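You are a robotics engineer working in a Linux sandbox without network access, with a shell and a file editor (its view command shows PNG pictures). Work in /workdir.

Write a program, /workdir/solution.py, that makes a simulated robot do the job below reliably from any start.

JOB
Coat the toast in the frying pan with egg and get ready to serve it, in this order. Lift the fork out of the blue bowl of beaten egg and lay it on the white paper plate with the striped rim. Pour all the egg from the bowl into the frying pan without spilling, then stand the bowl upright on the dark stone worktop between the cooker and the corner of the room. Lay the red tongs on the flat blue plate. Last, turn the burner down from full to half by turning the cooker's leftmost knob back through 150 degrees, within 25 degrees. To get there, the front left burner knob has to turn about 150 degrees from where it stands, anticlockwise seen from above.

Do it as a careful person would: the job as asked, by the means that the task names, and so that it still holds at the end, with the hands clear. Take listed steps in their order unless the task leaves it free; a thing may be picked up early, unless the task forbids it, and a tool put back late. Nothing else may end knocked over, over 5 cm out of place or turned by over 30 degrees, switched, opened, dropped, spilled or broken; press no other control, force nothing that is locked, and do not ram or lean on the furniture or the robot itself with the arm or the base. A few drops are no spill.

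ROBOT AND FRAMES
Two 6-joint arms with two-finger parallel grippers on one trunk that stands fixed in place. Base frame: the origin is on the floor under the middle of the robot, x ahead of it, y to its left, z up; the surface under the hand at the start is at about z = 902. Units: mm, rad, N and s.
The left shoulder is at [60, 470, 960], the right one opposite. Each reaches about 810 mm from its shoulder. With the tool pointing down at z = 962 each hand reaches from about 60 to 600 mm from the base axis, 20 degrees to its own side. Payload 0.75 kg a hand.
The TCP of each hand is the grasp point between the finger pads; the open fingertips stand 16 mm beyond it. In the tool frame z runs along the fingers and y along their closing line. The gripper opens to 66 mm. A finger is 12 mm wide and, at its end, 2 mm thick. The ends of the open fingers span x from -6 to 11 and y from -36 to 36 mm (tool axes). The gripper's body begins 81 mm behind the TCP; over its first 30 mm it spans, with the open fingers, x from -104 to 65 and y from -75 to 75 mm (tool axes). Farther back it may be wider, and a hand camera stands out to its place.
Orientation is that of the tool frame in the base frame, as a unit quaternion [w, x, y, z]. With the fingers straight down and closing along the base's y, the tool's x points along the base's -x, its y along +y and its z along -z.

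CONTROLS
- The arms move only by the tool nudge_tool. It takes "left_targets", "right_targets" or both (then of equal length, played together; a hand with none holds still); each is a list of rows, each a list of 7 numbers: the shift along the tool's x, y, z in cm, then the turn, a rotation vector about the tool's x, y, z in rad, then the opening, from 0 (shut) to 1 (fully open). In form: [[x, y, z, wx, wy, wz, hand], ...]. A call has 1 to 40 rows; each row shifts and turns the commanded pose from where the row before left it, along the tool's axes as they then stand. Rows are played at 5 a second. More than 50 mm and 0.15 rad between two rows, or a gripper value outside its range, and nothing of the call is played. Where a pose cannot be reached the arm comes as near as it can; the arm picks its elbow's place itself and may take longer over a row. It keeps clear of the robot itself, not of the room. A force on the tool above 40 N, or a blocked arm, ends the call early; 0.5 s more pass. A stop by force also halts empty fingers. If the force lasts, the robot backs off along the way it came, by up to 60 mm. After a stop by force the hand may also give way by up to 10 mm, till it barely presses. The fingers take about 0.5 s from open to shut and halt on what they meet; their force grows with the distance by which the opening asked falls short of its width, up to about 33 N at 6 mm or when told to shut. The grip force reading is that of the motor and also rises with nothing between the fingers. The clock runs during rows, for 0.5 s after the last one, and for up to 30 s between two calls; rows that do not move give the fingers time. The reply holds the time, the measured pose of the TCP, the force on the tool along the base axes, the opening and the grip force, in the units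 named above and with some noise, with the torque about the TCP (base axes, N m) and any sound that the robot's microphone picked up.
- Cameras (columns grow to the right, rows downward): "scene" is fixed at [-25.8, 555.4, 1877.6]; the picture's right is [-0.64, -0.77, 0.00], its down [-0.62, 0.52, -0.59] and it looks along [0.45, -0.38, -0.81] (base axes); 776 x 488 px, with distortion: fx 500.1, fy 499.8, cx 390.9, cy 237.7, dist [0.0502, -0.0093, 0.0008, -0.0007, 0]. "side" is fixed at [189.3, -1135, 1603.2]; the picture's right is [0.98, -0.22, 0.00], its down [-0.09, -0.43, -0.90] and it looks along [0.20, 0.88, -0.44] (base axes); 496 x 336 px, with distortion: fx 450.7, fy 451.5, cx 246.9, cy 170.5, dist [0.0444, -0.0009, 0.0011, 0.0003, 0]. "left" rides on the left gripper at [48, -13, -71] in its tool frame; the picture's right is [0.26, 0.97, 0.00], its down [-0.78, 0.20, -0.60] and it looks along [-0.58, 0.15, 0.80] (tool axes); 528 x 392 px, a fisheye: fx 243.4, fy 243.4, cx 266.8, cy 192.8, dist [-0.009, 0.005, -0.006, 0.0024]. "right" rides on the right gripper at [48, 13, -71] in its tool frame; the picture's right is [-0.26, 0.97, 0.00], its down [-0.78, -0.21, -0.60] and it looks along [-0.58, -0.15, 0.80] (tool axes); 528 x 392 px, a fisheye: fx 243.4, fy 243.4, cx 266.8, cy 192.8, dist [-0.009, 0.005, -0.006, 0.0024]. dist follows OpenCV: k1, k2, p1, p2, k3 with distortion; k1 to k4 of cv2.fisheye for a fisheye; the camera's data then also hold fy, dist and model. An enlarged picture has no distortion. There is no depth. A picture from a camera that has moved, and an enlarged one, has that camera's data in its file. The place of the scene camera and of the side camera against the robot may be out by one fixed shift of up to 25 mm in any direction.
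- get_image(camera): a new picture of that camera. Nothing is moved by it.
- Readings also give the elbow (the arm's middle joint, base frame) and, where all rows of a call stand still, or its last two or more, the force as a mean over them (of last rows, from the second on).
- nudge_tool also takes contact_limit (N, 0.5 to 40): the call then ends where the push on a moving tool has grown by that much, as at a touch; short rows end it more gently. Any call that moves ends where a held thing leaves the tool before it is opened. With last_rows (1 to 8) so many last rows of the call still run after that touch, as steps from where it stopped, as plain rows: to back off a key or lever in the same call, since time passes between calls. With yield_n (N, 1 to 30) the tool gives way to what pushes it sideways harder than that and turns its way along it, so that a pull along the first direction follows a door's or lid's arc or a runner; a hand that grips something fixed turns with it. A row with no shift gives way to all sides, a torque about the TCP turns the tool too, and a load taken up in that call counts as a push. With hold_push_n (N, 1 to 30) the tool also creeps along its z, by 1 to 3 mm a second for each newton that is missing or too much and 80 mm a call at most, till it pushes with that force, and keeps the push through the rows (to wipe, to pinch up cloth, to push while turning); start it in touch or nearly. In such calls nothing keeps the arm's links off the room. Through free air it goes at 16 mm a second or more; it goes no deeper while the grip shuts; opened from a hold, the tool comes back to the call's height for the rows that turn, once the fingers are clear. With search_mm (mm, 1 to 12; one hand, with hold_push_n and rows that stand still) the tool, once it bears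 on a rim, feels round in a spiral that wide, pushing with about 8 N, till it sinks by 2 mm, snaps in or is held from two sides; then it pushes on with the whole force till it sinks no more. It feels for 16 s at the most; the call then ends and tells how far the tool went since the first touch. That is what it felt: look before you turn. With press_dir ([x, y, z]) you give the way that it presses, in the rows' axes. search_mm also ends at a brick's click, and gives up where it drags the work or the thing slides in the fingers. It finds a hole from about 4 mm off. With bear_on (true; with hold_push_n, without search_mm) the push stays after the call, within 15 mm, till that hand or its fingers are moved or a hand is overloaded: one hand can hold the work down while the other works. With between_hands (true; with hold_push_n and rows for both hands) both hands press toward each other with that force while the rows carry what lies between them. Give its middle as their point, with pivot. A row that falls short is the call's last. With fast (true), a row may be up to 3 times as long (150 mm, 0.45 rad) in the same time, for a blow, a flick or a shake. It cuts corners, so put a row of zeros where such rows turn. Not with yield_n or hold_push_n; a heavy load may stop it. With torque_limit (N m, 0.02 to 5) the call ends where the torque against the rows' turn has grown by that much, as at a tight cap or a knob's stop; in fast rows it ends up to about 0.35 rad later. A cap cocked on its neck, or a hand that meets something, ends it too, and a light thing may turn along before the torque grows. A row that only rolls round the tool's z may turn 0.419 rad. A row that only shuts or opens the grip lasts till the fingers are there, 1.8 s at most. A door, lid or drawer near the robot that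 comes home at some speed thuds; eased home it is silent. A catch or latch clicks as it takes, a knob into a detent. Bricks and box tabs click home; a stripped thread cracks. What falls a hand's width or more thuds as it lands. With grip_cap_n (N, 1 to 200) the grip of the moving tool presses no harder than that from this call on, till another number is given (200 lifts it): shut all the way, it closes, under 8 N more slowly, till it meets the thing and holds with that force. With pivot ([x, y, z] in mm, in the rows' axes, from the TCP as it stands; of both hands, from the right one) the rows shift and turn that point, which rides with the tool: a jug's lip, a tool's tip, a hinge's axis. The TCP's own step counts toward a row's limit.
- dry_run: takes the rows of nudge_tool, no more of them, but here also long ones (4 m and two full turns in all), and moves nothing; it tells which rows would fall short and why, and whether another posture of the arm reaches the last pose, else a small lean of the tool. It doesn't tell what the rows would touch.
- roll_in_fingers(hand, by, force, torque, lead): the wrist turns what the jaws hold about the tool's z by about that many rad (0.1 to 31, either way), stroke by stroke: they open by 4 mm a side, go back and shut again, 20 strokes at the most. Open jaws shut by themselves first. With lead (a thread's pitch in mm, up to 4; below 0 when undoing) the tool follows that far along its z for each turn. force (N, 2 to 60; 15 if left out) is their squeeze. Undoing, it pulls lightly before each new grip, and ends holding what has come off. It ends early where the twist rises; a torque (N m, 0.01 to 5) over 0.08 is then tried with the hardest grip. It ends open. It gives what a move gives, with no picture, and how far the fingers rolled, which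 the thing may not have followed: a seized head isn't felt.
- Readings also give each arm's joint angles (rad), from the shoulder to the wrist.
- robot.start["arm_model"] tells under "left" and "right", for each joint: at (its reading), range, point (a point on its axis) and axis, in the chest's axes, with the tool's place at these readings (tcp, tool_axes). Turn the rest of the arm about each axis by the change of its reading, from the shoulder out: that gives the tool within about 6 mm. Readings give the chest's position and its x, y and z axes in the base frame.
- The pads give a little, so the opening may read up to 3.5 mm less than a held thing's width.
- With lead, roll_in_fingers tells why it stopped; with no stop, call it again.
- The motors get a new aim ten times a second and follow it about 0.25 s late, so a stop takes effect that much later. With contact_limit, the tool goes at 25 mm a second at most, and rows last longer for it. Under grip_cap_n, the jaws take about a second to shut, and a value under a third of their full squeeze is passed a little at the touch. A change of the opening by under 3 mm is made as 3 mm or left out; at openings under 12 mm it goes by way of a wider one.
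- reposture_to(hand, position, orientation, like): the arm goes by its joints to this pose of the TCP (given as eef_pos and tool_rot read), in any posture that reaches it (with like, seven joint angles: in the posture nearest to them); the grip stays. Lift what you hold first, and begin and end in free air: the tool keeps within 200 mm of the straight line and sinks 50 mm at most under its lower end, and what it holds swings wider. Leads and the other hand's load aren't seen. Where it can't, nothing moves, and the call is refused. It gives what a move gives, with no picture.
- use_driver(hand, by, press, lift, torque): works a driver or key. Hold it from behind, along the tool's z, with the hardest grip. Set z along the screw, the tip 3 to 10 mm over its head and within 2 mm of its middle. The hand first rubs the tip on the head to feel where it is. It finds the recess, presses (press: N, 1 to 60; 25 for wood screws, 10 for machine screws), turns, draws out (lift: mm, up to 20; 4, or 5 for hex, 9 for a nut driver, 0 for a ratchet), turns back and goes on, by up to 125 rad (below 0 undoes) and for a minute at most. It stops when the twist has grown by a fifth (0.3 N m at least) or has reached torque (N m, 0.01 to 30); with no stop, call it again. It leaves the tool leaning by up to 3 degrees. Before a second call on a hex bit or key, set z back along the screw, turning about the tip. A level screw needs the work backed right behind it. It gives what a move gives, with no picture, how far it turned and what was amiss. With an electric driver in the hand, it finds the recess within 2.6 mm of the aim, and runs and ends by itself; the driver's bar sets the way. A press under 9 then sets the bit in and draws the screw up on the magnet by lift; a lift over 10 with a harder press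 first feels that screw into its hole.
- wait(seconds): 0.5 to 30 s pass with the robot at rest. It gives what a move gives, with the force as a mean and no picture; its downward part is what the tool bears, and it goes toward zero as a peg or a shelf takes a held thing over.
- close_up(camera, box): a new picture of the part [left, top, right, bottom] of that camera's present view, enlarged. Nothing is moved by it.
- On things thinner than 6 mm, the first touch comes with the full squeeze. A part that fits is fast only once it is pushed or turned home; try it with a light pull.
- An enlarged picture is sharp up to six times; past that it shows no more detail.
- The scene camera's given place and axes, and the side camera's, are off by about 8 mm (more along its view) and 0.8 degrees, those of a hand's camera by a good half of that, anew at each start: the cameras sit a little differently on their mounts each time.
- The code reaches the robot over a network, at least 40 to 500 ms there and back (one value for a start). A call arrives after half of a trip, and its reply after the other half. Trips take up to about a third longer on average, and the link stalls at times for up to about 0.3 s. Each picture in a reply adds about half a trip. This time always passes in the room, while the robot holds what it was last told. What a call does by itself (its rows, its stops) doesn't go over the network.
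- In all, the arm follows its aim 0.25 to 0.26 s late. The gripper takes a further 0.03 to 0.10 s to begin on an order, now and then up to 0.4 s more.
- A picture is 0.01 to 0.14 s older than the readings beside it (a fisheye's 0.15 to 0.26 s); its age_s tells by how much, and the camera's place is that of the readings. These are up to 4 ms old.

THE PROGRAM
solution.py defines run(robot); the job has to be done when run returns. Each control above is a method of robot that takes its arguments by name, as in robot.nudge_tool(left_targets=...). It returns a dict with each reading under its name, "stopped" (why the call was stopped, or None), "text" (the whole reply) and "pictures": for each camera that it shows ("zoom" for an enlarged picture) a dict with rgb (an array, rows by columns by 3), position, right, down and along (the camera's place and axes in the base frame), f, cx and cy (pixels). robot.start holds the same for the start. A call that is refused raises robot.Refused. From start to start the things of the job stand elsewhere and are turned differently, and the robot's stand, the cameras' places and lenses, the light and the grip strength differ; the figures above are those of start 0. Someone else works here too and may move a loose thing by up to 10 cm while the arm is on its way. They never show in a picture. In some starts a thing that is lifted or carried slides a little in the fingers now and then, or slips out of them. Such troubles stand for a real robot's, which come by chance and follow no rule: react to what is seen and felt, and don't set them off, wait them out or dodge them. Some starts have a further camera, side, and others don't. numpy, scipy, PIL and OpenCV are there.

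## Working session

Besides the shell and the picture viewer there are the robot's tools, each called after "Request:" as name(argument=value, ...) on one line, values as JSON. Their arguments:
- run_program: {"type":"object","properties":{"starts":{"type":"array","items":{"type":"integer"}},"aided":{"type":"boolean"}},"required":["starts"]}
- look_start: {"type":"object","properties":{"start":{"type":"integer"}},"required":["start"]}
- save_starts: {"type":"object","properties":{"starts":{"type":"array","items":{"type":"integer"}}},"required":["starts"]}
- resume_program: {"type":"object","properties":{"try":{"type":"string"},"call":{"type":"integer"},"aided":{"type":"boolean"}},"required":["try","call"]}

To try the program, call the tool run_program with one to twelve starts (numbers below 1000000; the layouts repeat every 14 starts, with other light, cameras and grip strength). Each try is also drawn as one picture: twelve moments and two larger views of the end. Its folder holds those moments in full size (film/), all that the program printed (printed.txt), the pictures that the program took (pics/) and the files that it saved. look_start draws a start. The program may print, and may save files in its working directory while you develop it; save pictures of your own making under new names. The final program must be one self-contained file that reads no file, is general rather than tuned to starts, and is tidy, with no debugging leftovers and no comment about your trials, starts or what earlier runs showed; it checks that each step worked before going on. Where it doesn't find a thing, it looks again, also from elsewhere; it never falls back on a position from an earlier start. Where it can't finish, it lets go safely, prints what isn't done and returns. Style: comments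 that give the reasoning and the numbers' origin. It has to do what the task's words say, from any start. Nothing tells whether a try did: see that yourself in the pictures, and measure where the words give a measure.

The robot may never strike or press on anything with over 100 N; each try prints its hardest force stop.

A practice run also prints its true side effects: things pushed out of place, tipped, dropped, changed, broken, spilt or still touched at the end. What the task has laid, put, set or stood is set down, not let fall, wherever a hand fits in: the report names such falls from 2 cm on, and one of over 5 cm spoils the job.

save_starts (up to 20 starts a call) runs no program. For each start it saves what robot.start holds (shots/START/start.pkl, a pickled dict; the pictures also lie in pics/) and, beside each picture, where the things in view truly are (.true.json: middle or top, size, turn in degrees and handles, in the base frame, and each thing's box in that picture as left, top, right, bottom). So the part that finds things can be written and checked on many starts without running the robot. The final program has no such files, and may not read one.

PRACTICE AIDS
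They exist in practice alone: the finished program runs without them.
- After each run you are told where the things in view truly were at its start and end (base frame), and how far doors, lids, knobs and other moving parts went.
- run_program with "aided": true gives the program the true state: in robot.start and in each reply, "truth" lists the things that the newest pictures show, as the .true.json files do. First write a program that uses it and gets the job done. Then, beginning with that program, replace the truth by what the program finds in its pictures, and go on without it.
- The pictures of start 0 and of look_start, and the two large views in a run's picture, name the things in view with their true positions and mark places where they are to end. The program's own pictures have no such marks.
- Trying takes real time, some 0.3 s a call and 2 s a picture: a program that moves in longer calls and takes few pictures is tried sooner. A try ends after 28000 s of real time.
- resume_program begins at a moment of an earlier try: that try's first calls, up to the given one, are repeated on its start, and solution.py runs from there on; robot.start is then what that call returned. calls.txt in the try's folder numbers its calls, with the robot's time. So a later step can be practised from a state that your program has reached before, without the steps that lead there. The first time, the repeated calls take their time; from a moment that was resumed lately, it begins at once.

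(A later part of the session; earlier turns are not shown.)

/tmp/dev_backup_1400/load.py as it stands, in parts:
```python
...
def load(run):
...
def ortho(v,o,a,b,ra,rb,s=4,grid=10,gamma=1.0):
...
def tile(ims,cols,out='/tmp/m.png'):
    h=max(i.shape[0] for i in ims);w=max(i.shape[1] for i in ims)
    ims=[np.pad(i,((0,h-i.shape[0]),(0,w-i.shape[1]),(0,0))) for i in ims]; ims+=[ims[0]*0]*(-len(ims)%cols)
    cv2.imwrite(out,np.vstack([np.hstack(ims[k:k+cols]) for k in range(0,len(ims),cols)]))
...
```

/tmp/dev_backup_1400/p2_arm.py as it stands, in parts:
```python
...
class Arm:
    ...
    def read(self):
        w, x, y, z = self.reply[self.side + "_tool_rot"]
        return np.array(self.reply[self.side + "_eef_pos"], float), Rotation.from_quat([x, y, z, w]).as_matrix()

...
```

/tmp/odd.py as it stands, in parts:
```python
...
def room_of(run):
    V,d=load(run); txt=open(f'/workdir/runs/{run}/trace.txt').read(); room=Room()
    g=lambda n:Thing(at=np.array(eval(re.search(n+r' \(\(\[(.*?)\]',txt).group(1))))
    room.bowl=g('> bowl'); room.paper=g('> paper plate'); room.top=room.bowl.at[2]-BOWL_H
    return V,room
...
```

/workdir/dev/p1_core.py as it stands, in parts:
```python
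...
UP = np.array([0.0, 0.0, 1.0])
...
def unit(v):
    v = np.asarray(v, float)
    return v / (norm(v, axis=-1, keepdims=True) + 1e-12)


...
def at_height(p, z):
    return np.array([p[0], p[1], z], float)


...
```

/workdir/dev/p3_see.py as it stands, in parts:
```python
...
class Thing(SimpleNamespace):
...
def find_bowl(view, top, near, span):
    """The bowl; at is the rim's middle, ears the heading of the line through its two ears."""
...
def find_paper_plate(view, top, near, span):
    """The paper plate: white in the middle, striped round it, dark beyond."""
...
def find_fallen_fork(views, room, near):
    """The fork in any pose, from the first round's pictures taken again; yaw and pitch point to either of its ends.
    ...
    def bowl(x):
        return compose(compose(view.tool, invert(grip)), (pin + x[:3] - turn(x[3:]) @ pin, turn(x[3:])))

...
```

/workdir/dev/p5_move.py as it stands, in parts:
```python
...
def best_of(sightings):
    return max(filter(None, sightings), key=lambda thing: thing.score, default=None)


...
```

View /tmp/m.png

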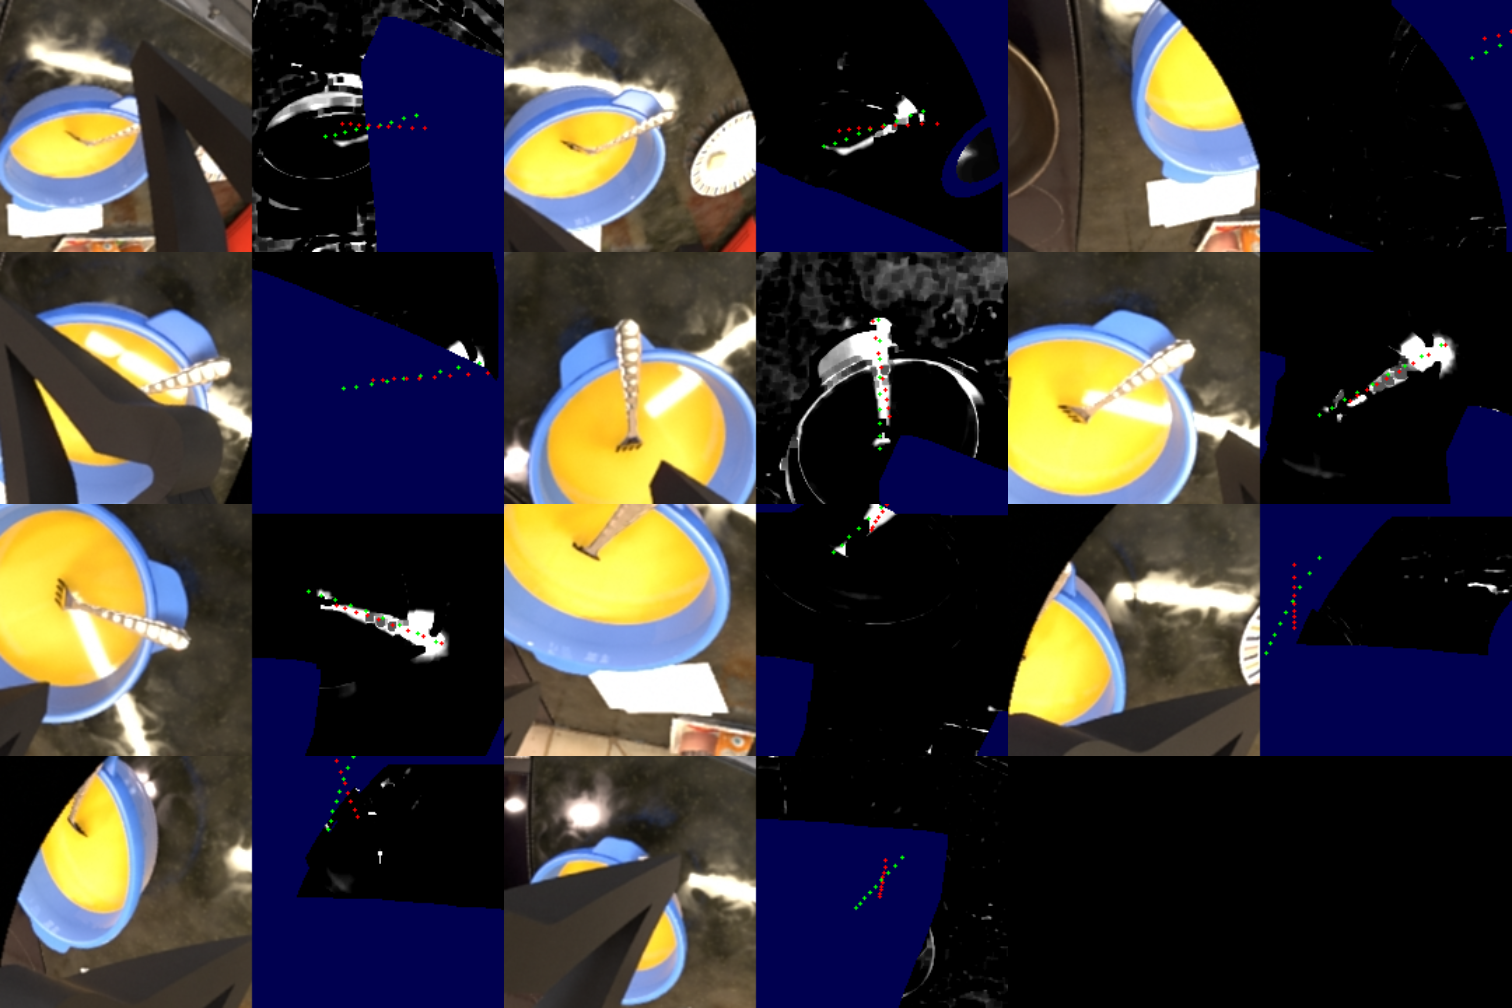

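```bash
cd /workdir && cat /tmp/t6.py; grep -n "FORK_SHAPE\s*=\|FORK_H\s*=\|^FORK_H\|BOWL_R,\|^BOWL_R\|^PAPER_R" dev/p3_see.py; sed -n 1,40p dev/p3_see.py; cat > /tmp/t10.py <<'E'
exec(open('/workdir/dev/load.py').read())
V,d=load('022_start45')
A,B=np.array([463.5, 317.4, 979. ]),np.array([556.1, 257.4, 939. ])
w=unit(at_height(B-A,0)); o=at_height(A,914)
ims=[ortho(V[i],o,w,-UP,(-20,140),(-90,10),s=4) for i in (27,28,36,34)]
tile(ims,2)
E
python3 /tmp/t10.py
```

```text
exec(open('/tmp/odd.py').read().split("if __name__")[0])
def cases(run):
    V,room=room_of(run); txt=open(f'/workdir/runs/{run}/trace.txt').read(); last=0; out=[]
    for l in txt.splitlines():
        m=re.match(r'\s+view (\d+)',l)
        if m: last=int(m.group(1))
        if '> fallen fork' in l:
            near=np.array([float(x) for x in re.search(r'fallen fork \[(.*?)\]',l).group(1).split()])
            t=[t for v in V[last-10:last+1] for t in v.truth or [] if 'fork' in t['name']]
            out.append((V[last-10:last+1],V[:11],room,near,t[-1]))
    return out
def show(views,k=None):
    ims=[]
    for v in views:
        o=v.layers['steel']; im=np.repeat((np.nan_to_num(o)*255).astype(np.uint8)[...,None],3,2); im[np.isnan(o)]=(120,0,0); ims.append((im,v.rgb[...,::-1].copy()))
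    return ims
if __name__=='__main__':
    out=[]
    for run in sys.argv[1:]:
        views,early,room,near,t=cases(run)[0]
        room.bowl=best_of(find_bowl(v,room.top,room.bowl.at,130) for v in views)
        f=find_fallen_fork(views,early,room,near); print(f,t['centre'],t['yaw'],room.bowl.at)
        ims=show(views)
        s=find_fallen_fork.debug[0].max(2); s=cv2.resize(np.repeat((s*255).astype(np.uint8)[...,None],3,2),(392,392))
        out+=[ims[5][1],ims[5][0],ims[4][0],ims[6][0],s]
    tile([cv2.resize(i,None,fx=0.7,fy=0.7) for i in out],5)
70:BOWL_R, BOWL_H, EAR_R, EAR_SPREAD = 95.0, 57.0, 120.0, rad(22)
71:PAPER_R, PAPER_H = 84.0, 12.0
76:FORK_H, TONGS_H, TONGS_UP = 22.0, 15.0, 14.0  # where they are gripped; what the blue plate adds to that
78:FORK_SHAPE = ([-68, -60, -36, -10, 10, 15, 30, 68], [4, 7, 5.5, 3.7, 2.7, 3.3, 10.5, 10])
106:    centre, in_sight, on_edge = fit_ring(view, "b-r", centre, BOWL_R, far_side=True)
351:BOWL_RINGS = (91, 0), (BOWL_R, -10), (78, -BOWL_H)


# ---------------------------------------------------------------- finding things

def plane_grid(centre, half, step, axes=np.eye(3)):
    """A square grid of points round centre in the plane of the first two axes; rows go along the first."""
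    s = np.arange(-half, half + step / 2, step)
    return centre + s[:, None, None] * axes[:, 0] + s[None, :, None] * axes[:, 1]


def mean_under(image, kernel, least=0.5):
    """At each cell, the mean of the seen cells under the kernel; NaN where less than a share of them is seen."""
    kernel = (kernel / kernel.sum()).astype(np.float32)
    seen = cv2.filter2D(np.isfinite(image).astype(np.float32), -1, kernel, borderType=cv2.BORDER_CONSTANT)
    total = cv2.filter2D(np.nan_to_num(image).astype(np.float32), -1, kernel, borderType=cv2.BORDER_CONSTANT)
    return np.where(seen > least, total / np.maximum(seen, 1e-3), np.nan)


def ring_kernel(inner, outer, step):
    r = norm(plane_grid(np.zeros(3), step * np.ceil(outer / step), step), axis=2)
    return (r >= inner) & (r <= outer)


def best_cell(score, grid):
    score = np.nan_to_num(score, nan=-9)
    cell = np.unravel_index(score.argmax(), score.shape)
    return score[cell], grid[cell]


def edge_rays(view, layer, points, outward, reach, least, in_sight=1.0):
    """For each point, the ray to where the layer falls most steeply within reach along outward; NaN if nowhere.

    Also tells at which points the given share of that stretch is in sight.
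    """
    offsets = np.linspace(-reach - 2, reach + 2, int(4 * reach) + 9)  # half-millimetre steps
    profile = view.sample(points[:, None] + offsets[:, None] * outward[:, None], layer)
    fall = ndimage.gaussian_filter1d(np.nan_to_num(profile[:, :-4] - profile[:, 4:]), 1.0, axis=1)
    k = np.clip(fall.argmax(1), 1, fall.shape[1] - 2)
    before, peak, after = (fall[np.arange(len(k)), k + d] for d in (-1, 0, 1))
    shift = offsets[k + 2] + 0.25 * np.clip((before - after) / np.minimum(before - 2 * peak + after, -1e-9), -1, 1)
```

View /tmp/m.png

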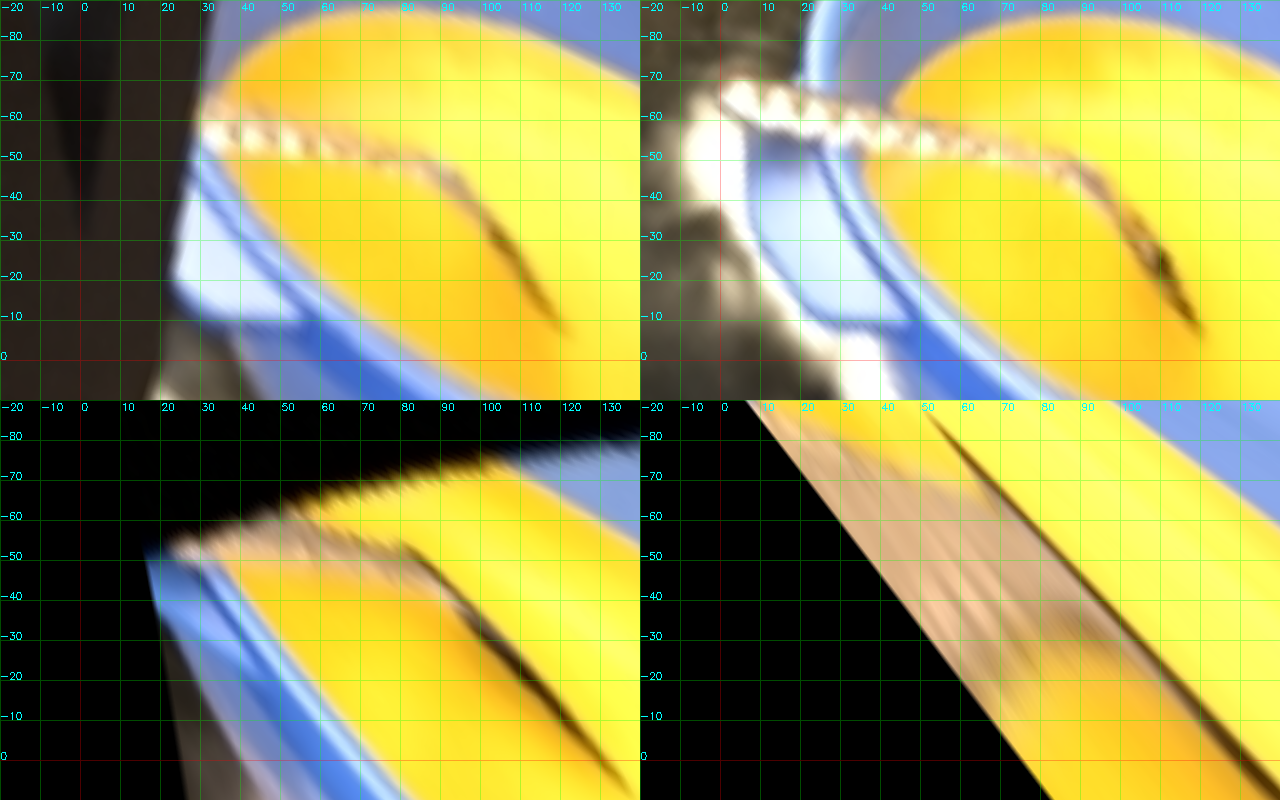

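```bash
cd /workdir && cat /tmp/odd.py | head -30; ls runs | tail -40 | tr '\n' ' '; grep -l "fallen fork" runs/*/trace.txt; grep -n "slipped" runs/015_start16/trace.txt; grep "held thing left" runs/*/trace.txt | cut -c1-170
```

```text
exec(open('/workdir/dev/load.py').read())
def steel_layer(view, room):
    rgb=cv2.GaussianBlur(view.rgb,(0,0),0.8)
    ground=cv2.medianBlur(rgb,51).astype(np.float32)
    diff=np.abs(rgb-ground).max(2)/(25+0.15*ground.max(2))
    odd=np.clip(diff-0.3,0,1)
    r,g,b=rgb.astype(np.float32).transpose(2,0,1)
    odd[(COLOURS['blue'](r,g,b)>0.12)|(COLOURS['yellow'](r,g,b)>0.3)]=0
    odd=cv2.morphologyEx(odd,cv2.MORPH_CLOSE,ring_kernel(0,3,1).astype(np.uint8))
    if room.paper:
        mask=np.zeros(odd.shape,np.uint8); out=level(np.arange(0,2*np.pi,0.1))
        cv2.fillPoly(mask,[np.clip(view.project(room.paper.at+r*out-z*UP),-3000,3000).astype(np.int32) for r,z in((PAPER_R+4,0),(60,4))],1)
        odd[mask>0]=np.nan
    return np.where(view.hidden(),np.nan,odd).astype(np.float32)
def room_of(run):
    V,d=load(run); txt=open(f'/workdir/runs/{run}/trace.txt').read(); room=Room()
    g=lambda n:Thing(at=np.array(eval(re.search(n+r' \(\(\[(.*?)\]',txt).group(1))))
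    room.bowl=g('> bowl'); room.paper=g('> paper plate'); room.top=room.bowl.at[2]-BOWL_H
    return V,room
if __name__=='__main__':
    ims=[]
    for run,ids in [('015_start15',[27,28]),('015_start16',[24,27,29]),('015_start17',[27]),('015_start19',[27,28]),('015_start22',[27,31]),('015_start23',[27,28])]:
        V,room=room_of(run)
        for i in ids:
            room.paper=find_paper_plate(V[i],room.top,room.paper.at,60) or room.paper
            o=steel_layer(V[i],room); im=np.repeat((np.nan_to_num(o)*255).astype(np.uint8)[...,None],3,2); im[np.isnan(o)]=(120,0,0); ims.append(im)
    tile(ims,3)
017_start37 017_start38 017_start39 018_start15 018_start16 018_start20 018_start21 018_start24 018_start26 018_start27 018_start29 019_start16 019_start20 019_start24 019_start30 019_start31 019_start32 019_start33 019_start34 020_start20 020_start24 020_start30 020_start35 020_start36 020_start37 021_start21 021_start24 021_start29 021_start34 021_start37 022_start40 022_start41 022_start43 022_start44 022_start45 022_start46 022_start47 022_start48 022_start49 022_start50 runs/018_start15/trace.txt
runs/018_start16/trace.txt
runs/018_start20/trace.txt
runs/018_start21/trace.txt
runs/018_start24/trace.txt
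runs/018_start26/trace.txt
runs/018_start27/trace.txt
runs/018_start29/trace.txt
runs/019_start16/trace.txt
runs/019_start20/trace.txt
runs/019_start24/trace.txt
runs/019_start30/trace.txt
runs/019_start31/trace.txt
runs/019_start32/trace.txt
runs/019_start33/trace.txt
runs/019_start34/trace.txt
runs/020_start20/trace.txt
runs/020_start24/trace.txt
runs/020_start30/trace.txt
runs/020_start35/trace.txt
runs/020_start36/trace.txt
runs/020_start37/trace.txt
runs/021_start21/trace.txt
runs/021_start24/trace.txt
runs/021_start29/trace.txt
runs/021_start34/trace.txt
runs/021_start37/trace.txt
runs/022_start43/trace.txt
runs/022_start45/trace.txt
82:  > slipped [495.5 325.6 938. ]
runs/015_start16/trace.txt:   t=121.2 wall=428 l n=12  p=[ 496.  326. 1031.] off=[  33.2 -126.7   24.4] rot=[-1.  -2.3 19.9] m=72 F=[ 6. -1.  2.] w=0.0 g=19.5 stopped in 
runs/020_start20/trace.txt:   t=55.9 wall=174 l n=3  p=[519. 266. 968.] off=[ -0.    0.  -38.3] rot=[-0.1 -0.1  0. ] m=68 F=[11. -6.  5.] w=0.0 g=25.4 stopped in row 1 (l
runs/022_start43/trace.txt:   t=133.8 wall=453 l n=17  p=[ 511.  274. 1030.] off=[ -24.5 -300.3   32.4] rot=[ 0.  -3.4 -6.2] m=68 F=[-3.  2. -2.] w=0.0 g=17.7 stopped in 
runs/022_start45/trace.txt:   t=114.9 wall=450 l n=16  p=[ 549.  337. 1033.] off=[  28.9 -198.1   32.2] rot=[  0.6  -2.5 -16.4] m=66 F=[1. 0. 1.] w=0.0 g=26.1 stopped in 
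runs/022_start50/trace.txt:   t=195.9 wall=689 l n=19  p=[ 542.  356. 1021.] off=[-60.3 124.9 -16.2] rot=[ 0.1 -0.  11.8] m=130 F=[ 4. -2.  3.] w=0.0 g=23.8 stopped in ro
```

```bash
cd /workdir && sed -n '/STEP laying the fork/,/STEP pouring/p' runs/022_start50/trace.txt | grep -v "view " | cut -c1-230; for s in 40 41 44 46 47 48 49; do echo $s $(grep -c "" runs/022_start$s/trace.txt) $(grep -cE "stopped|TAKE FAILED|slipped" runs/022_start$s/trace.txt); done
```

```text
  > STEP laying the fork on the paper plate
   t=122.8 wall=464 l n=12  p=[ 536.  338. 1085.] off=[-1.  -0.3 -4.2] rot=[-0.1  0.3 -0.3] m=45 F=[-23.   5. -13.] w=66.0 g=0.1 
  > bowl (([566.8, 316.3, 972.6]), score=0.002, ears=2.897) 
   t=125.5 wall=471 l n=5  p=[ 551.  333. 1046.] off=[-0.1 -1.7  0.6] rot=[-0.6  0.1 -0.4] m=38 F=[-26.   7. -10.] w=66.0 g=0.0 
  > fork (([563.2, 317.1, 937.6]), score=0.825, yaw=6.178) [(0.83, ([563.2, 317.1, 937.6]), 354)]
  > grip [-1.   0.   4.9]
   t=130.2 wall=484 l n=6  p=[ 567.  318. 1007.] off=[  4.3   1.2 -15.8] rot=[0.3 1.2 0.3] m=58 F=[26. -7.  6.] w=66.0 g=0.1 
  > in place (([563.2, 317.1, 937.6]), score=0.795, yaw=6.195)
   t=132.6 wall=493 l n=3  p=[562. 316. 978.] off=[-0.1 -0.9  0.9] rot=[0.  0.6 0.1] m=76 F=[26. -7.  4.] w=30.0 g=0.0 
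  > in place (([562.2, 317.1, 937.6]), score=0.764, yaw=6.195)
   t=135.4 wall=503 l n=5  p=[561. 317. 936.] off=[-1.2 -0.2 -6.9] rot=[ 0.4  0.4 -0.2] m=93 F=[ 6. -1. 10.] w=29.8 g=0.1 
   t=136.9 wall=507 l n=2  p=[564. 315. 949.] off=[ 1.6 -2.4  6.5] rot=[-0.3 -0.5 -0.1] m=89 F=[-1.  1. -9.] w=30.0 g=0.1 
   t=138.2 wall=510 l n=2  p=[564. 315. 936.] off=[ 1.5 -2.6 -6.8] rot=[-0.2  0.2 -0.1] m=91 F=[ 4. -1.  8.] w=30.0 g=0.0 
   t=139.9 wall=519 l n=3  p=[564. 314. 936.] off=[ 1.4 -3.2 -6.9] rot=[-0.1  0.2  0. ] m=91 F=[-7.  2.  2.] w=5.0 g=31.1 
   t=142.0 wall=524 l n=5  p=[563. 316. 963.] off=[ 0.5 -1.4  0.7] rot=[ 0.3 -0.   0. ] m=83 F=[ -2.   0. -10.] w=5.0 g=31.1 
  > lay 27.126 -14.999
   t=146.3 wall=532 l n=16  p=[ 591.  592. 1006.] off=[-4.3  1.6  7.4] rot=[-0.3 -0.4  0.2] m=55 F=[16.  2.  7.] w=5.0 g=30.9 
  > plate (([612.3, 587.1, 926.2]), score=0.002)
   t=149.0 wall=542 l n=5  p=[594. 593. 963.] off=[-0.6  2.6 -0.3] rot=[-0.2 -0.3  0.3] m=69 F=[6. 1. 7.] w=5.0 g=31.3 
   t=151.0 wall=546 l n=5  p=[596. 593. 944.] off=[1.1 2.2 0.2] rot=[ 0.3 -0.  -0.1] m=74 F=[6. 2. 7.] w=5.0 g=31.0 
   t=153.0 wall=550 l n=2  p=[596. 593. 943.] off=[ 1.6  2.3 -0.2] rot=[ 0.3 -0.1 -0.2] m=74 F=[13.  3.  5.] w=29.8 g=0.1 
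   t=155.4 wall=557 l n=7  p=[ 596.  589. 1022.] off=[ 0.8 -1.4 -6.4] rot=[-0.7  0.8 -0.5] m=40 F=[-23.  -4.  -9.] w=29.8 g=0.1 
   t=158.7 wall=565 l n=8  p=[ 568.  601. 1034.] off=[ 2.7  1.3 -9.7] rot=[ 0.   0.6 -0.1] m=43 F=[27.  7.  8.] w=65.8 g=0.2 
  > fork (([605.2, 595.4, 932.6]), score=0.517, yaw=6.003) [(0.8, ([563.2, 317.1, 937.6]), 355), (0.76, ([562.2, 317.1, 937.6]), 355), (0.52, ([605.2, 595.4, 932.6]), 344)]
  > STEP pouring the egg into the pan
40 214 0
41 200 0
44 207 0
46 215 0
47 202 0
48 201 0
49 207 0
```

View /workdir/runs/022_start50/film.png

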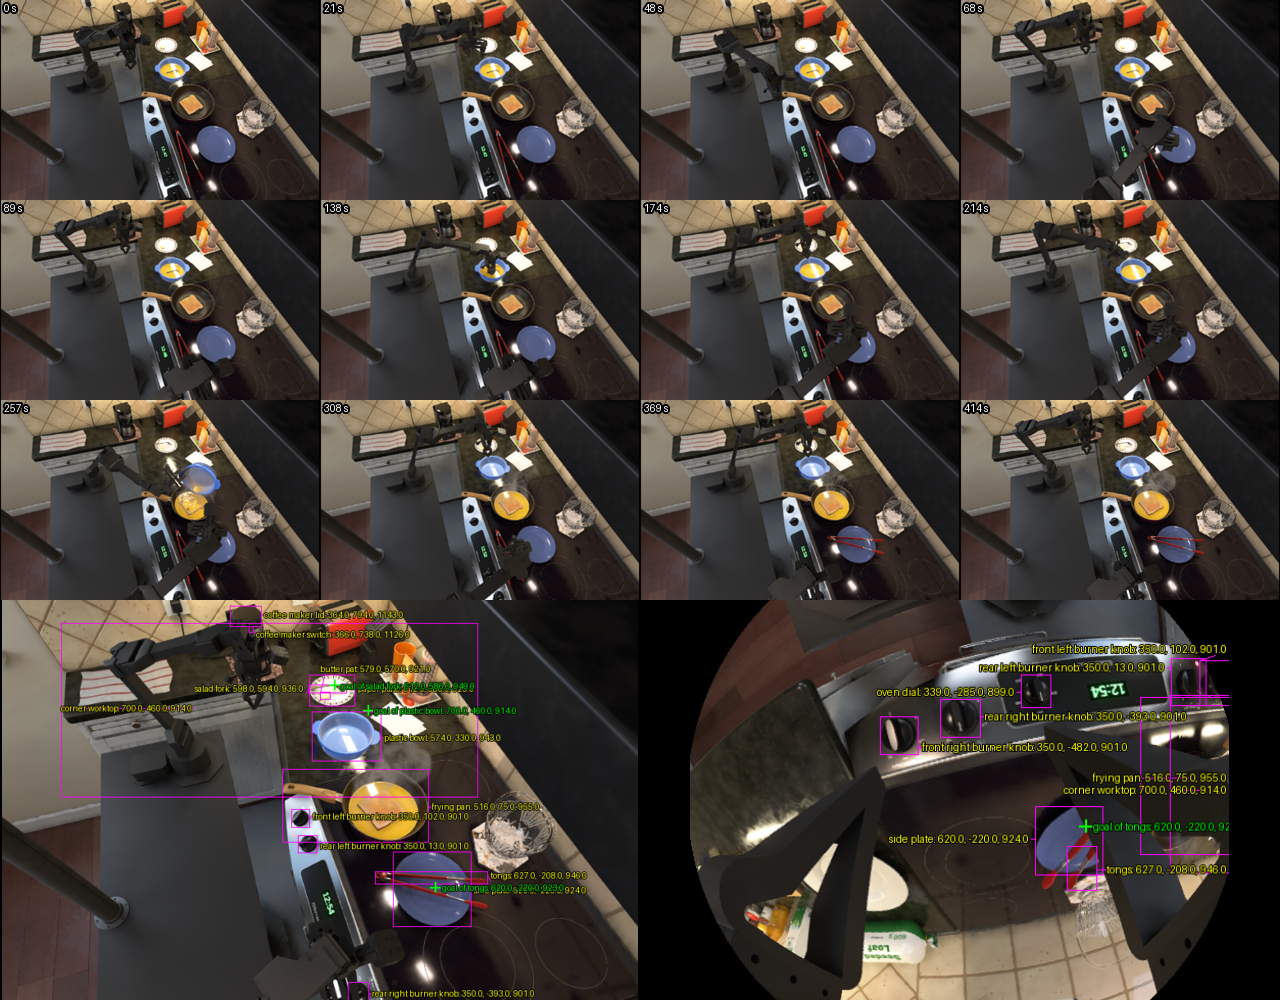

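```bash
cd /workdir && sed -n '/STEP pouring/,/STEP standing/p' runs/022_start50/trace.txt | cut -c1-200 | head -75
```

```text
  > STEP pouring the egg into the pan
   t=165.7 wall=586 l n=20  p=[ 498.  137. 1119.] off=[-3.7  4.2  3.3] rot=[ 0.6 -0.7  0.3] m=48 F=[-18.  15. -14.] w=65.8 g=0.0 
   view 29 left wall=593
  > pan (([596.4,  40.3, 966.6]), score=0.002) 
   t=170.6 wall=597 r n=15  p=[ 526. -181. 1143.] off=[ 0.6 -4.8 -5.4] rot=[-0.5  0.3 -0.2] m=60 F=[-11.  -5.  -4.] w=66.0 g=0.1 
   view 30 right wall=602
  > right sees pan (([592.2,  39.4, 964.1]), score=0.002)
   t=174.5 wall=606 l n=11  p=[ 537.  336. 1092.] off=[-0.8 -2.9  4.1] rot=[-0.5 -0.1 -0.2] m=41 F=[-23.   5. -14.] w=65.8 g=0.0 
   view 31 left wall=610
  > bowl (([566.8, 316.9, 972.5]), score=0.002, ears=2.897) 
  > rim grip 29.233 119.999 [ 87.    1.9 -12. ]
   t=182.6 wall=621 l n=24  p=[ 522.  389. 1049.] off=[-0.  -2.   8.7] rot=[-0.4 -1.  -0.2] m=137 F=[17. -7.  3.] w=65.8 g=0.2 
   view 32 left wall=626
  > bowl now [562.8 316.9 972.6]
   t=185.3 wall=629 l n=5  p=[523. 390. 994.] off=[ 1.  -0.8 -1.3] rot=[-0.5 -0.1  0. ] m=111 F=[ 1. -2.  8.] w=35.9 g=0.1 
   view 33 left wall=637
  > bowl now [562.8 316.9 972.6]
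   t=188.1 wall=640 l n=5  p=[521. 392. 960.] off=[-0.8  1.1 -0.8] rot=[-0.1 -0.1  0.2] m=95 F=[ 2. -1.  7.] w=35.9 g=0.0 
   t=189.9 wall=654 l n=3  p=[521. 392. 959.] off=[-0.9  0.9 -1.7] rot=[ 0.2  0.  -0.1] m=95 F=[-5.  2.  4.] w=3.8 g=30.6 
   t=191.8 wall=662 l n=4  p=[522. 392. 973.] off=[ 0.1  0.4 -7.8] rot=[ 0.9  0.8 -1. ] m=103 F=[  2.  -0. -14.] w=4.0 g=31.3 
   view 34 left wall=667
  > seat True (([-0.9, -0. ,  1.7]), ([-0.3, -2.2,  1.4]), 48, 59)
  > pour 15.130 (([-135.,  120.]), 0)
   t=195.9 wall=689 l n=19  p=[ 542.  356. 1021.] off=[-60.3 124.9 -16.2] rot=[ 0.1 -0.  11.8] m=130 F=[ 4. -2.  3.] w=0.0 g=23.8 stopped in row 6 (left hand): the held thing left the tool; the comman
   t=197.4 wall=702 l n=2  p=[ 542.  356. 1021.] off=[-60.3 124.9 -16.4] rot=[ 0.1 -0.  11.8] m=130 F=[ 3. -3.  2.] w=0.0 g=24.0 
   t=198.9 wall=705 l n=3  p=[ 541.  357. 1072.] off=[-1.   1.1 10.7] rot=[-0.1 -1.1  0.4] m=144 F=[  0.   1. -10.] w=0.0 g=24.1 
   t=205.2 wall=716 l n=24  p=[ 544.  303. 1081.] off=[-1.4 -3.1 -2.6] rot=[ 0.6  0.9 -0. ] m=46 F=[24. -8.  9.] w=66.0 g=0.1 
   view 35 left wall=722
  > bowl (([570.9, 302. , 972.4]), score=0.002, ears=2.897) 
  > rim grip 29.233 119.999 [ 87.    1.9 -12. ]
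   t=214.5 wall=740 l n=23  p=[ 524.  380. 1043.] off=[-1.9  3.6  2.1] rot=[ 0.6 -0.8 -0.1] m=139 F=[16. -8.  3.] w=66.0 g=0.1 
   view 36 left wall=757
  > bowl now [566.9 302.  972.6]
   t=217.1 wall=761 l n=4  p=[527. 377. 999.] off=[0.9 0.6 3.2] rot=[-0.6 -0.4  0.3] m=117 F=[1. 0. 6.] w=36.0 g=0.1 
   t=218.5 wall=763 l n=2  p=[527. 377. 996.] off=[0.8 0.9 0.7] rot=[-0.3 -0.1 -0. ] m=117 F=[ 2. -1.  5.] w=36.0 g=0.1 
   view 37 left wall=768
  > bowl now [566.9 302.  972.6]
   t=221.4 wall=772 l n=5  p=[525. 375. 960.] off=[-1.  -1.2 -0.5] rot=[-0.   0.  -0.2] m=101 F=[ 3. -2.  8.] w=36.0 g=0.1 
   t=223.2 wall=775 l n=3  p=[525. 375. 959.] off=[-1.1 -1.1 -1.3] rot=[ 0.7 -0.3 -0.5] m=100 F=[ 5. -2.  9.] w=3.8 g=31.0 
   t=225.0 wall=779 l n=4  p=[521. 375. 972.] off=[-4.6 -0.9 -8.5] rot=[ 0.5  1.4 -0.4] m=111 F=[  1.  -2. -13.] w=4.2 g=31.3 
   view 38 left wall=784
  > seat True (([-0.8, -0. ,  1.8]), ([-0.7, -2.7,  1.9]), 47, 59)
  > pour 15.216 (([-135.,  120.]), 0)
   t=231.2 wall=797 l n=20  p=[ 598.  231. 1031.] off=[-3.7 -0.5 -6.7] rot=[ 1.3  0.8 -0.5] m=77 F=[ 3. -2.  5.] w=4.2 g=31.4 
   t=232.7 wall=803 l n=2  p=[ 602.  232. 1035.] off=[ 0.3  0.8 -3. ] rot=[ 0.   0.2 -0.1] m=76 F=[-19.  10.  -8.] w=4.2 g=30.8 
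   view 39 right wall=808
   view 40 left wall=812
  > seat True (([-0.2, -0. ,  4.9]), ([-1.1, -4.2,  0.6]), 48, 59)
  > pan (([596. ,  40.1, 967.1]), score=0.001)
  > pour 7.225 (([-135.,  120.]), 0)
   t=236.9 wall=819 l n=5  p=[ 601.  231. 1028.] off=[-0.9 -0.1 -4.6] rot=[ 0.5  0.6 -0.1] m=83 F=[ 20. -12.  -0.] w=4.2 g=30.8 
   view 41 right wall=825
   view 42 left wall=828
  > seat True (([ 0.2,  0. , -0.3]), ([ 0.1, -0.3, -0.3]), 47, 58)
  > pan (([595.9,  39.7, 967.6]), score=0.001)
   t=242.8 wall=847 l n=16  p=[ 642.  193. 1073.] off=[-0.1 -0.8 -2. ] rot=[-0.2 -0.1  0.2] m=46 F=[-22.  17. -10.] w=3.9 g=30.7 
   view 43 left wall=858
  > seat True (([ 0.4,  0. , -1.3]), ([-2.8, -0.2,  0.3]), 46, 58)
   t=248.0 wall=958 l n=16  p=[ 627.  179. 1100.] off=[ 0.5  0.3 -4.3] rot=[-0.1  0.6  0.1] m=62 F=[ 21. -17.  -1.] w=3.8 g=31.2 
   view 44 left wall=1009
  > seat True (([ 0.5,  0. , -0.9]), ([-1.9,  0.4,  1.7]), 49, 60)
   t=253.1 wall=1273 l n=16  p=[ 600.  153. 1145.] off=[-0.7  1.2  3.6] rot=[-0.3 -0.5  0. ] m=73 F=[ 3. -2.  5.] w=2.9 g=31.0 
   view 45 left wall=1308
  > seat True (([ 0.3,  0. , -1.9]), ([-2.3,  4.7,  2.6]), 50, 62)
   t=257.4 wall=1551 l n=13  p=[ 574.  126. 1161.] off=[-0.5  0.3 -0.3] rot=[-0.3  0.1  0.1] m=68 F=[ 4. -3.  5.] w=2.9 g=31.4 
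   view 46 left wall=1610
  > seat True (([-0.4, -0. ,  0. ]), ([0.5, 0.1, 0.8]), 50, 62)
   t=261.7 wall=1788 l n=12  p=[ 550.   99. 1170.] off=[ 1.7 -0.5 -3.9] rot=[ 0.3  0.1 -0.4] m=75 F=[ 4. -5.  4.] w=2.7 g=31.1 
   view 47 left wall=1816
  > seat True (([ 0.2,  0. , -0.9]), ([0.4, 1. , 0.6]), 51, 63)
   t=265.7 wall=1839 l n=11  p=[ 546.   97. 1183.] off=[-2.3 -1.9  9.3] rot=[-0.7 -1.1  0.1] m=70 F=[ 1.  0. -6.] w=2.7 g=31.0 
   t=270.5 wall=1850 l n=19  p=[ 615.  222. 1056.] off=[ 1.4 -0.4 10.6] rot=[-0.6 -1.5 -0.1] m=59 F=[ 23. -16.   4.] w=2.7 g=30.9 
   view 48 left wall=1857
  > seat True (([-0.6, -0. ,  0.3]), ([0.7, 1.3, 0.7]), 51, 63)
   view 49 left wall=1862
```

```bash
cd /workdir && cp -r dev /tmp/dev_backup_1730 && cat > /tmp/t11.py <<'E'
exec(open('/tmp/odd.py').read().split("if __name__")[0])
from multiprocessing import Pool
REAL={'022_start45':dict(centre=[516,282,959],yaw=-33,tilt=None)}
def cases(run):
    V,room=room_of(run); txt=open(f'/workdir/runs/{run}/trace.txt').read(); last=0; out=[]
    for l in txt.splitlines():
        m=re.match(r'\s+view (\d+)',l)
        if m: last=int(m.group(1))
        if '> fallen fork' in l:
            near=np.array([float(x) for x in re.search(r'fallen fork \[(.*?)\]',l).group(1).split()])
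            t=[t for v in V[last-10:last+1] for t in v.truth or [] if 'fork' in t['name']] or [REAL.get(run)]
            out.append((V[last-10:last+1],V[:11],room,near,t[-1]))
    return out
def prep(job):
    run,k=job; views,early,room,near,t=cases(run)[k]
    room.bowl=best_of(find_bowl(v,room.top,room.bowl.at,130) for v in views) or room.bowl
    room.first_views=early; room.first_paper=room.paper; room.paper=best_of(find_paper_plate(v,room.top,room.paper.at,130) for v in views) or room.paper
    f=find_fallen_fork(views,room,near); share,bar,score=find_fallen_fork.debug
    pickle.dump(dict(run=run,k=k,share=share.astype(np.float16),bar=bar,score=score,near=near,t=t,top=room.top,bowl=room.bowl.at,paper=room.paper.at),open(f'/tmp/fall/{run}_{k}.pkl','wb'))
    return run,k,t and (t['centre'],t['yaw'],t['tilt']),bar,score
if __name__=='__main__':
    os.makedirs('/tmp/fall',exist_ok=True); jobs=[]
    for f in sorted(glob.glob('runs/*/trace.txt')):
        n=open(f).read().count('> fallen fork'); jobs+=[(f.split('/')[1],k) for k in range(min(n,2))]
    with Pool(os.cpu_count()) as p:
        for r in p.imap(prep,jobs): print(*r)
E
nproc; time python3 /tmp/t11.py 2>&1 | tail -60
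```

```text
2
018_start15 0 ([531.0, 423.0, 926.0], 38.0, 0) [521.1 414.4 928.3 -48.4 -38.1   2.7] 0.6263344401343722
018_start16 0 ([463.0, 431.0, 931.0], -89.0, 33) [464.6 462.1 933.1  15.1  95.9 -21.5] 0.5751717673891175
018_start16 1 ([465.0, 430.0, 928.0], -84.0, 1) [461.8 430.7 939.4   2.8 -73.8   8.1] 0.5534128415663602
018_start20 0 ([512.0, 242.0, 926.0], -15.0, 169) [522.8 257.  943.8  40.  -27.4  -4.4] 0.15567872390890639
018_start20 1 ([515.0, 215.0, 928.0], -5.0, 111) [455.1 329.6 968.8  65.8  35.6  38.6] 0.3592983117401244
018_start21 0 ([541.0, 309.0, 958.0], 4.0, 25) [529.8 306.9 959.4 -52.2  -5.2  22.9] 0.46677260121820924
018_start24 0 ([473.0, 370.0, 954.0], -75.0, 26) [468.8 377.8 954.7  10.2 -41.3  31.8] 0.501163023767188
018_start24 1 ([467.0, 334.0, 955.0], -49.0, 27) [494.2 394.1 924.4 -58.   47.2   0.4] 0.314098423208309
018_start26 0 ([546.0, 465.0, 926.0], 1.0, 0) [539.5 464.4 927.2  75.1   5.4   8.4] 0.5525177266163492
018_start27 0 ([621.0, 436.0, 922.0], 2.0, 169) [614.7 434.3 918.5 -86.9  -7.5   1.8] 0.7909904072782067
018_start29 0 ([514.0, 259.0, 930.0], 6.0, 0) [519.1 258.  933.5  58.9   7.8 -10.3] 0.539959789760401
019_start16 0 ([465.0, 422.0, 928.0], -56.0, 1) [461.8 426.1 933.   33.4 -61.7  15.4] 0.4203952922696421
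019_start20 0 ([515.0, 265.0, 930.0], -11.0, 0) [520.9 263.7 934.5  71.7 -10.1  -6.7] 0.43933470438234523
019_start24 0 ([494.0, 325.0, 961.0], -36.0, 28) [484.3 331.9 964.5 -65.   41.3  40.2] 0.45046842755122646
019_start30 0 ([485.0, 420.0, 926.0], 23.0, 0) [482.4 410.1 919.5  56.1  19.9   1. ] 0.25585579739171377
019_start30 1 ([486.0, 419.0, 926.0], 23.0, 0) [436.4 394.5 918.8 -64.6  -7.9   0.3] 0.2483040145751361
019_start31 0 ([540.0, 430.0, 926.0], 16.0, 0) [532.1 427.8 925.1 -56.1 -18.8  -1.2] 0.6385999124312239
019_start32 0 ([545.0, 405.0, 922.0], -23.0, 169) [539.1 408.6 916.9  61.4 -23.6  -1. ] 0.7510494652305619
019_start32 1 ([546.0, 403.0, 922.0], -25.0, 169) [540.8 406.4 916.9 -75.7  33.    1.2] 0.6857788999902428
019_start33 0 ([527.0, 420.0, 926.0], 22.0, 0) [519.7 415.5 923.5  73.9  24.8   0. ] 0.6665442351257294
019_start34 0 ([507.0, 252.0, 928.0], -29.0, 87) [524.6 260.6 941.3 -44.2  53.1   4.4] 0.08147178253027865
020_start20 0 ([512.0, 267.0, 930.0], -8.0, 0) [524.  265.6 936.6 -75.    7.8  13. ] 0.40018145247391884
020_start24 0 ([477.0, 374.0, 953.0], -71.0, 25) [472.2 382.5 956.2 -14.4  49.4 -39.7] 0.5340307964559153
020_start30 0 ([477.0, 370.0, 954.0], -20.0, 26) [470.2 372.1 956.6 -48.   13.8 -35.7] 0.6332230847944594
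020_start35 0 ([562.0, 276.0, 930.0], 17.0, 0) [569.  278.  937.2 -87.8 -26.4  14.6] 0.46801757499875984
020_start36 0 ([582.0, 505.0, 923.0], -3.0, 131) [573.8 502.3 916.   73.6 -13.2  -0. ] 0.6334613490950328
020_start37 0 ([550.0, 282.0, 926.0], 50.0, 169) [549.3 289.8 938.7 -45.8 -37.2   4.4] 0.19002074190302132
020_start37 1 ([549.0, 277.0, 926.0], 59.0, 169) [623.  195.  966.  -77.7 -15.7  51.1] 0.3559997097190686
021_start21 0 ([540.0, 309.0, 958.0], -3.0, 25) [527.  308.  961.6 -55.5   0.2  26.7] 0.49255316202941235
021_start24 0 ([493.0, 321.0, 960.0], -32.0, 27) [480.9 327.4 964.4 -68.7  37.4  42.7] 0.4709054436600043
021_start29 0 ([515.0, 268.0, 928.0], -14.0, 87) [518.6 265.7 931.9  62.2 -17.2  12.4] 0.08775857706445124
021_start29 1 ([515.0, 266.0, 928.0], -14.0, 87) [515.8 263.7 932.4 -70.1  12.3  -5.8] 0.08226893293610474
021_start34 0 ([521.0, 281.0, 926.0], -30.0, 169) [525.4 261.9 944.6 -70.5   6.8   5.3] 0.21378540663763468
021_start34 1 ([521.0, 281.0, 926.0], -30.0, 169) [525.5 263.8 944.4  71.7  -7.7  -5.7] 0.20677424636250216
021_start37 0 ([587.0, 416.0, 924.0], -3.0, 87) [555.6 416.1 918.5  57.4 -25.   -0.2] 0.17378504206469456
022_start43 0 None [523.8 264.  934.3  62.5  -3.9 -10.2] 0.36256388923003596
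022_start45 0 ([516, 282, 959], -33, None) [501.5 295.2 962.3 -48.7  18.4  44.1] 0.3801846981476388
real	2m10.006s
user	3m58.558s
sys	0m12.656s
```

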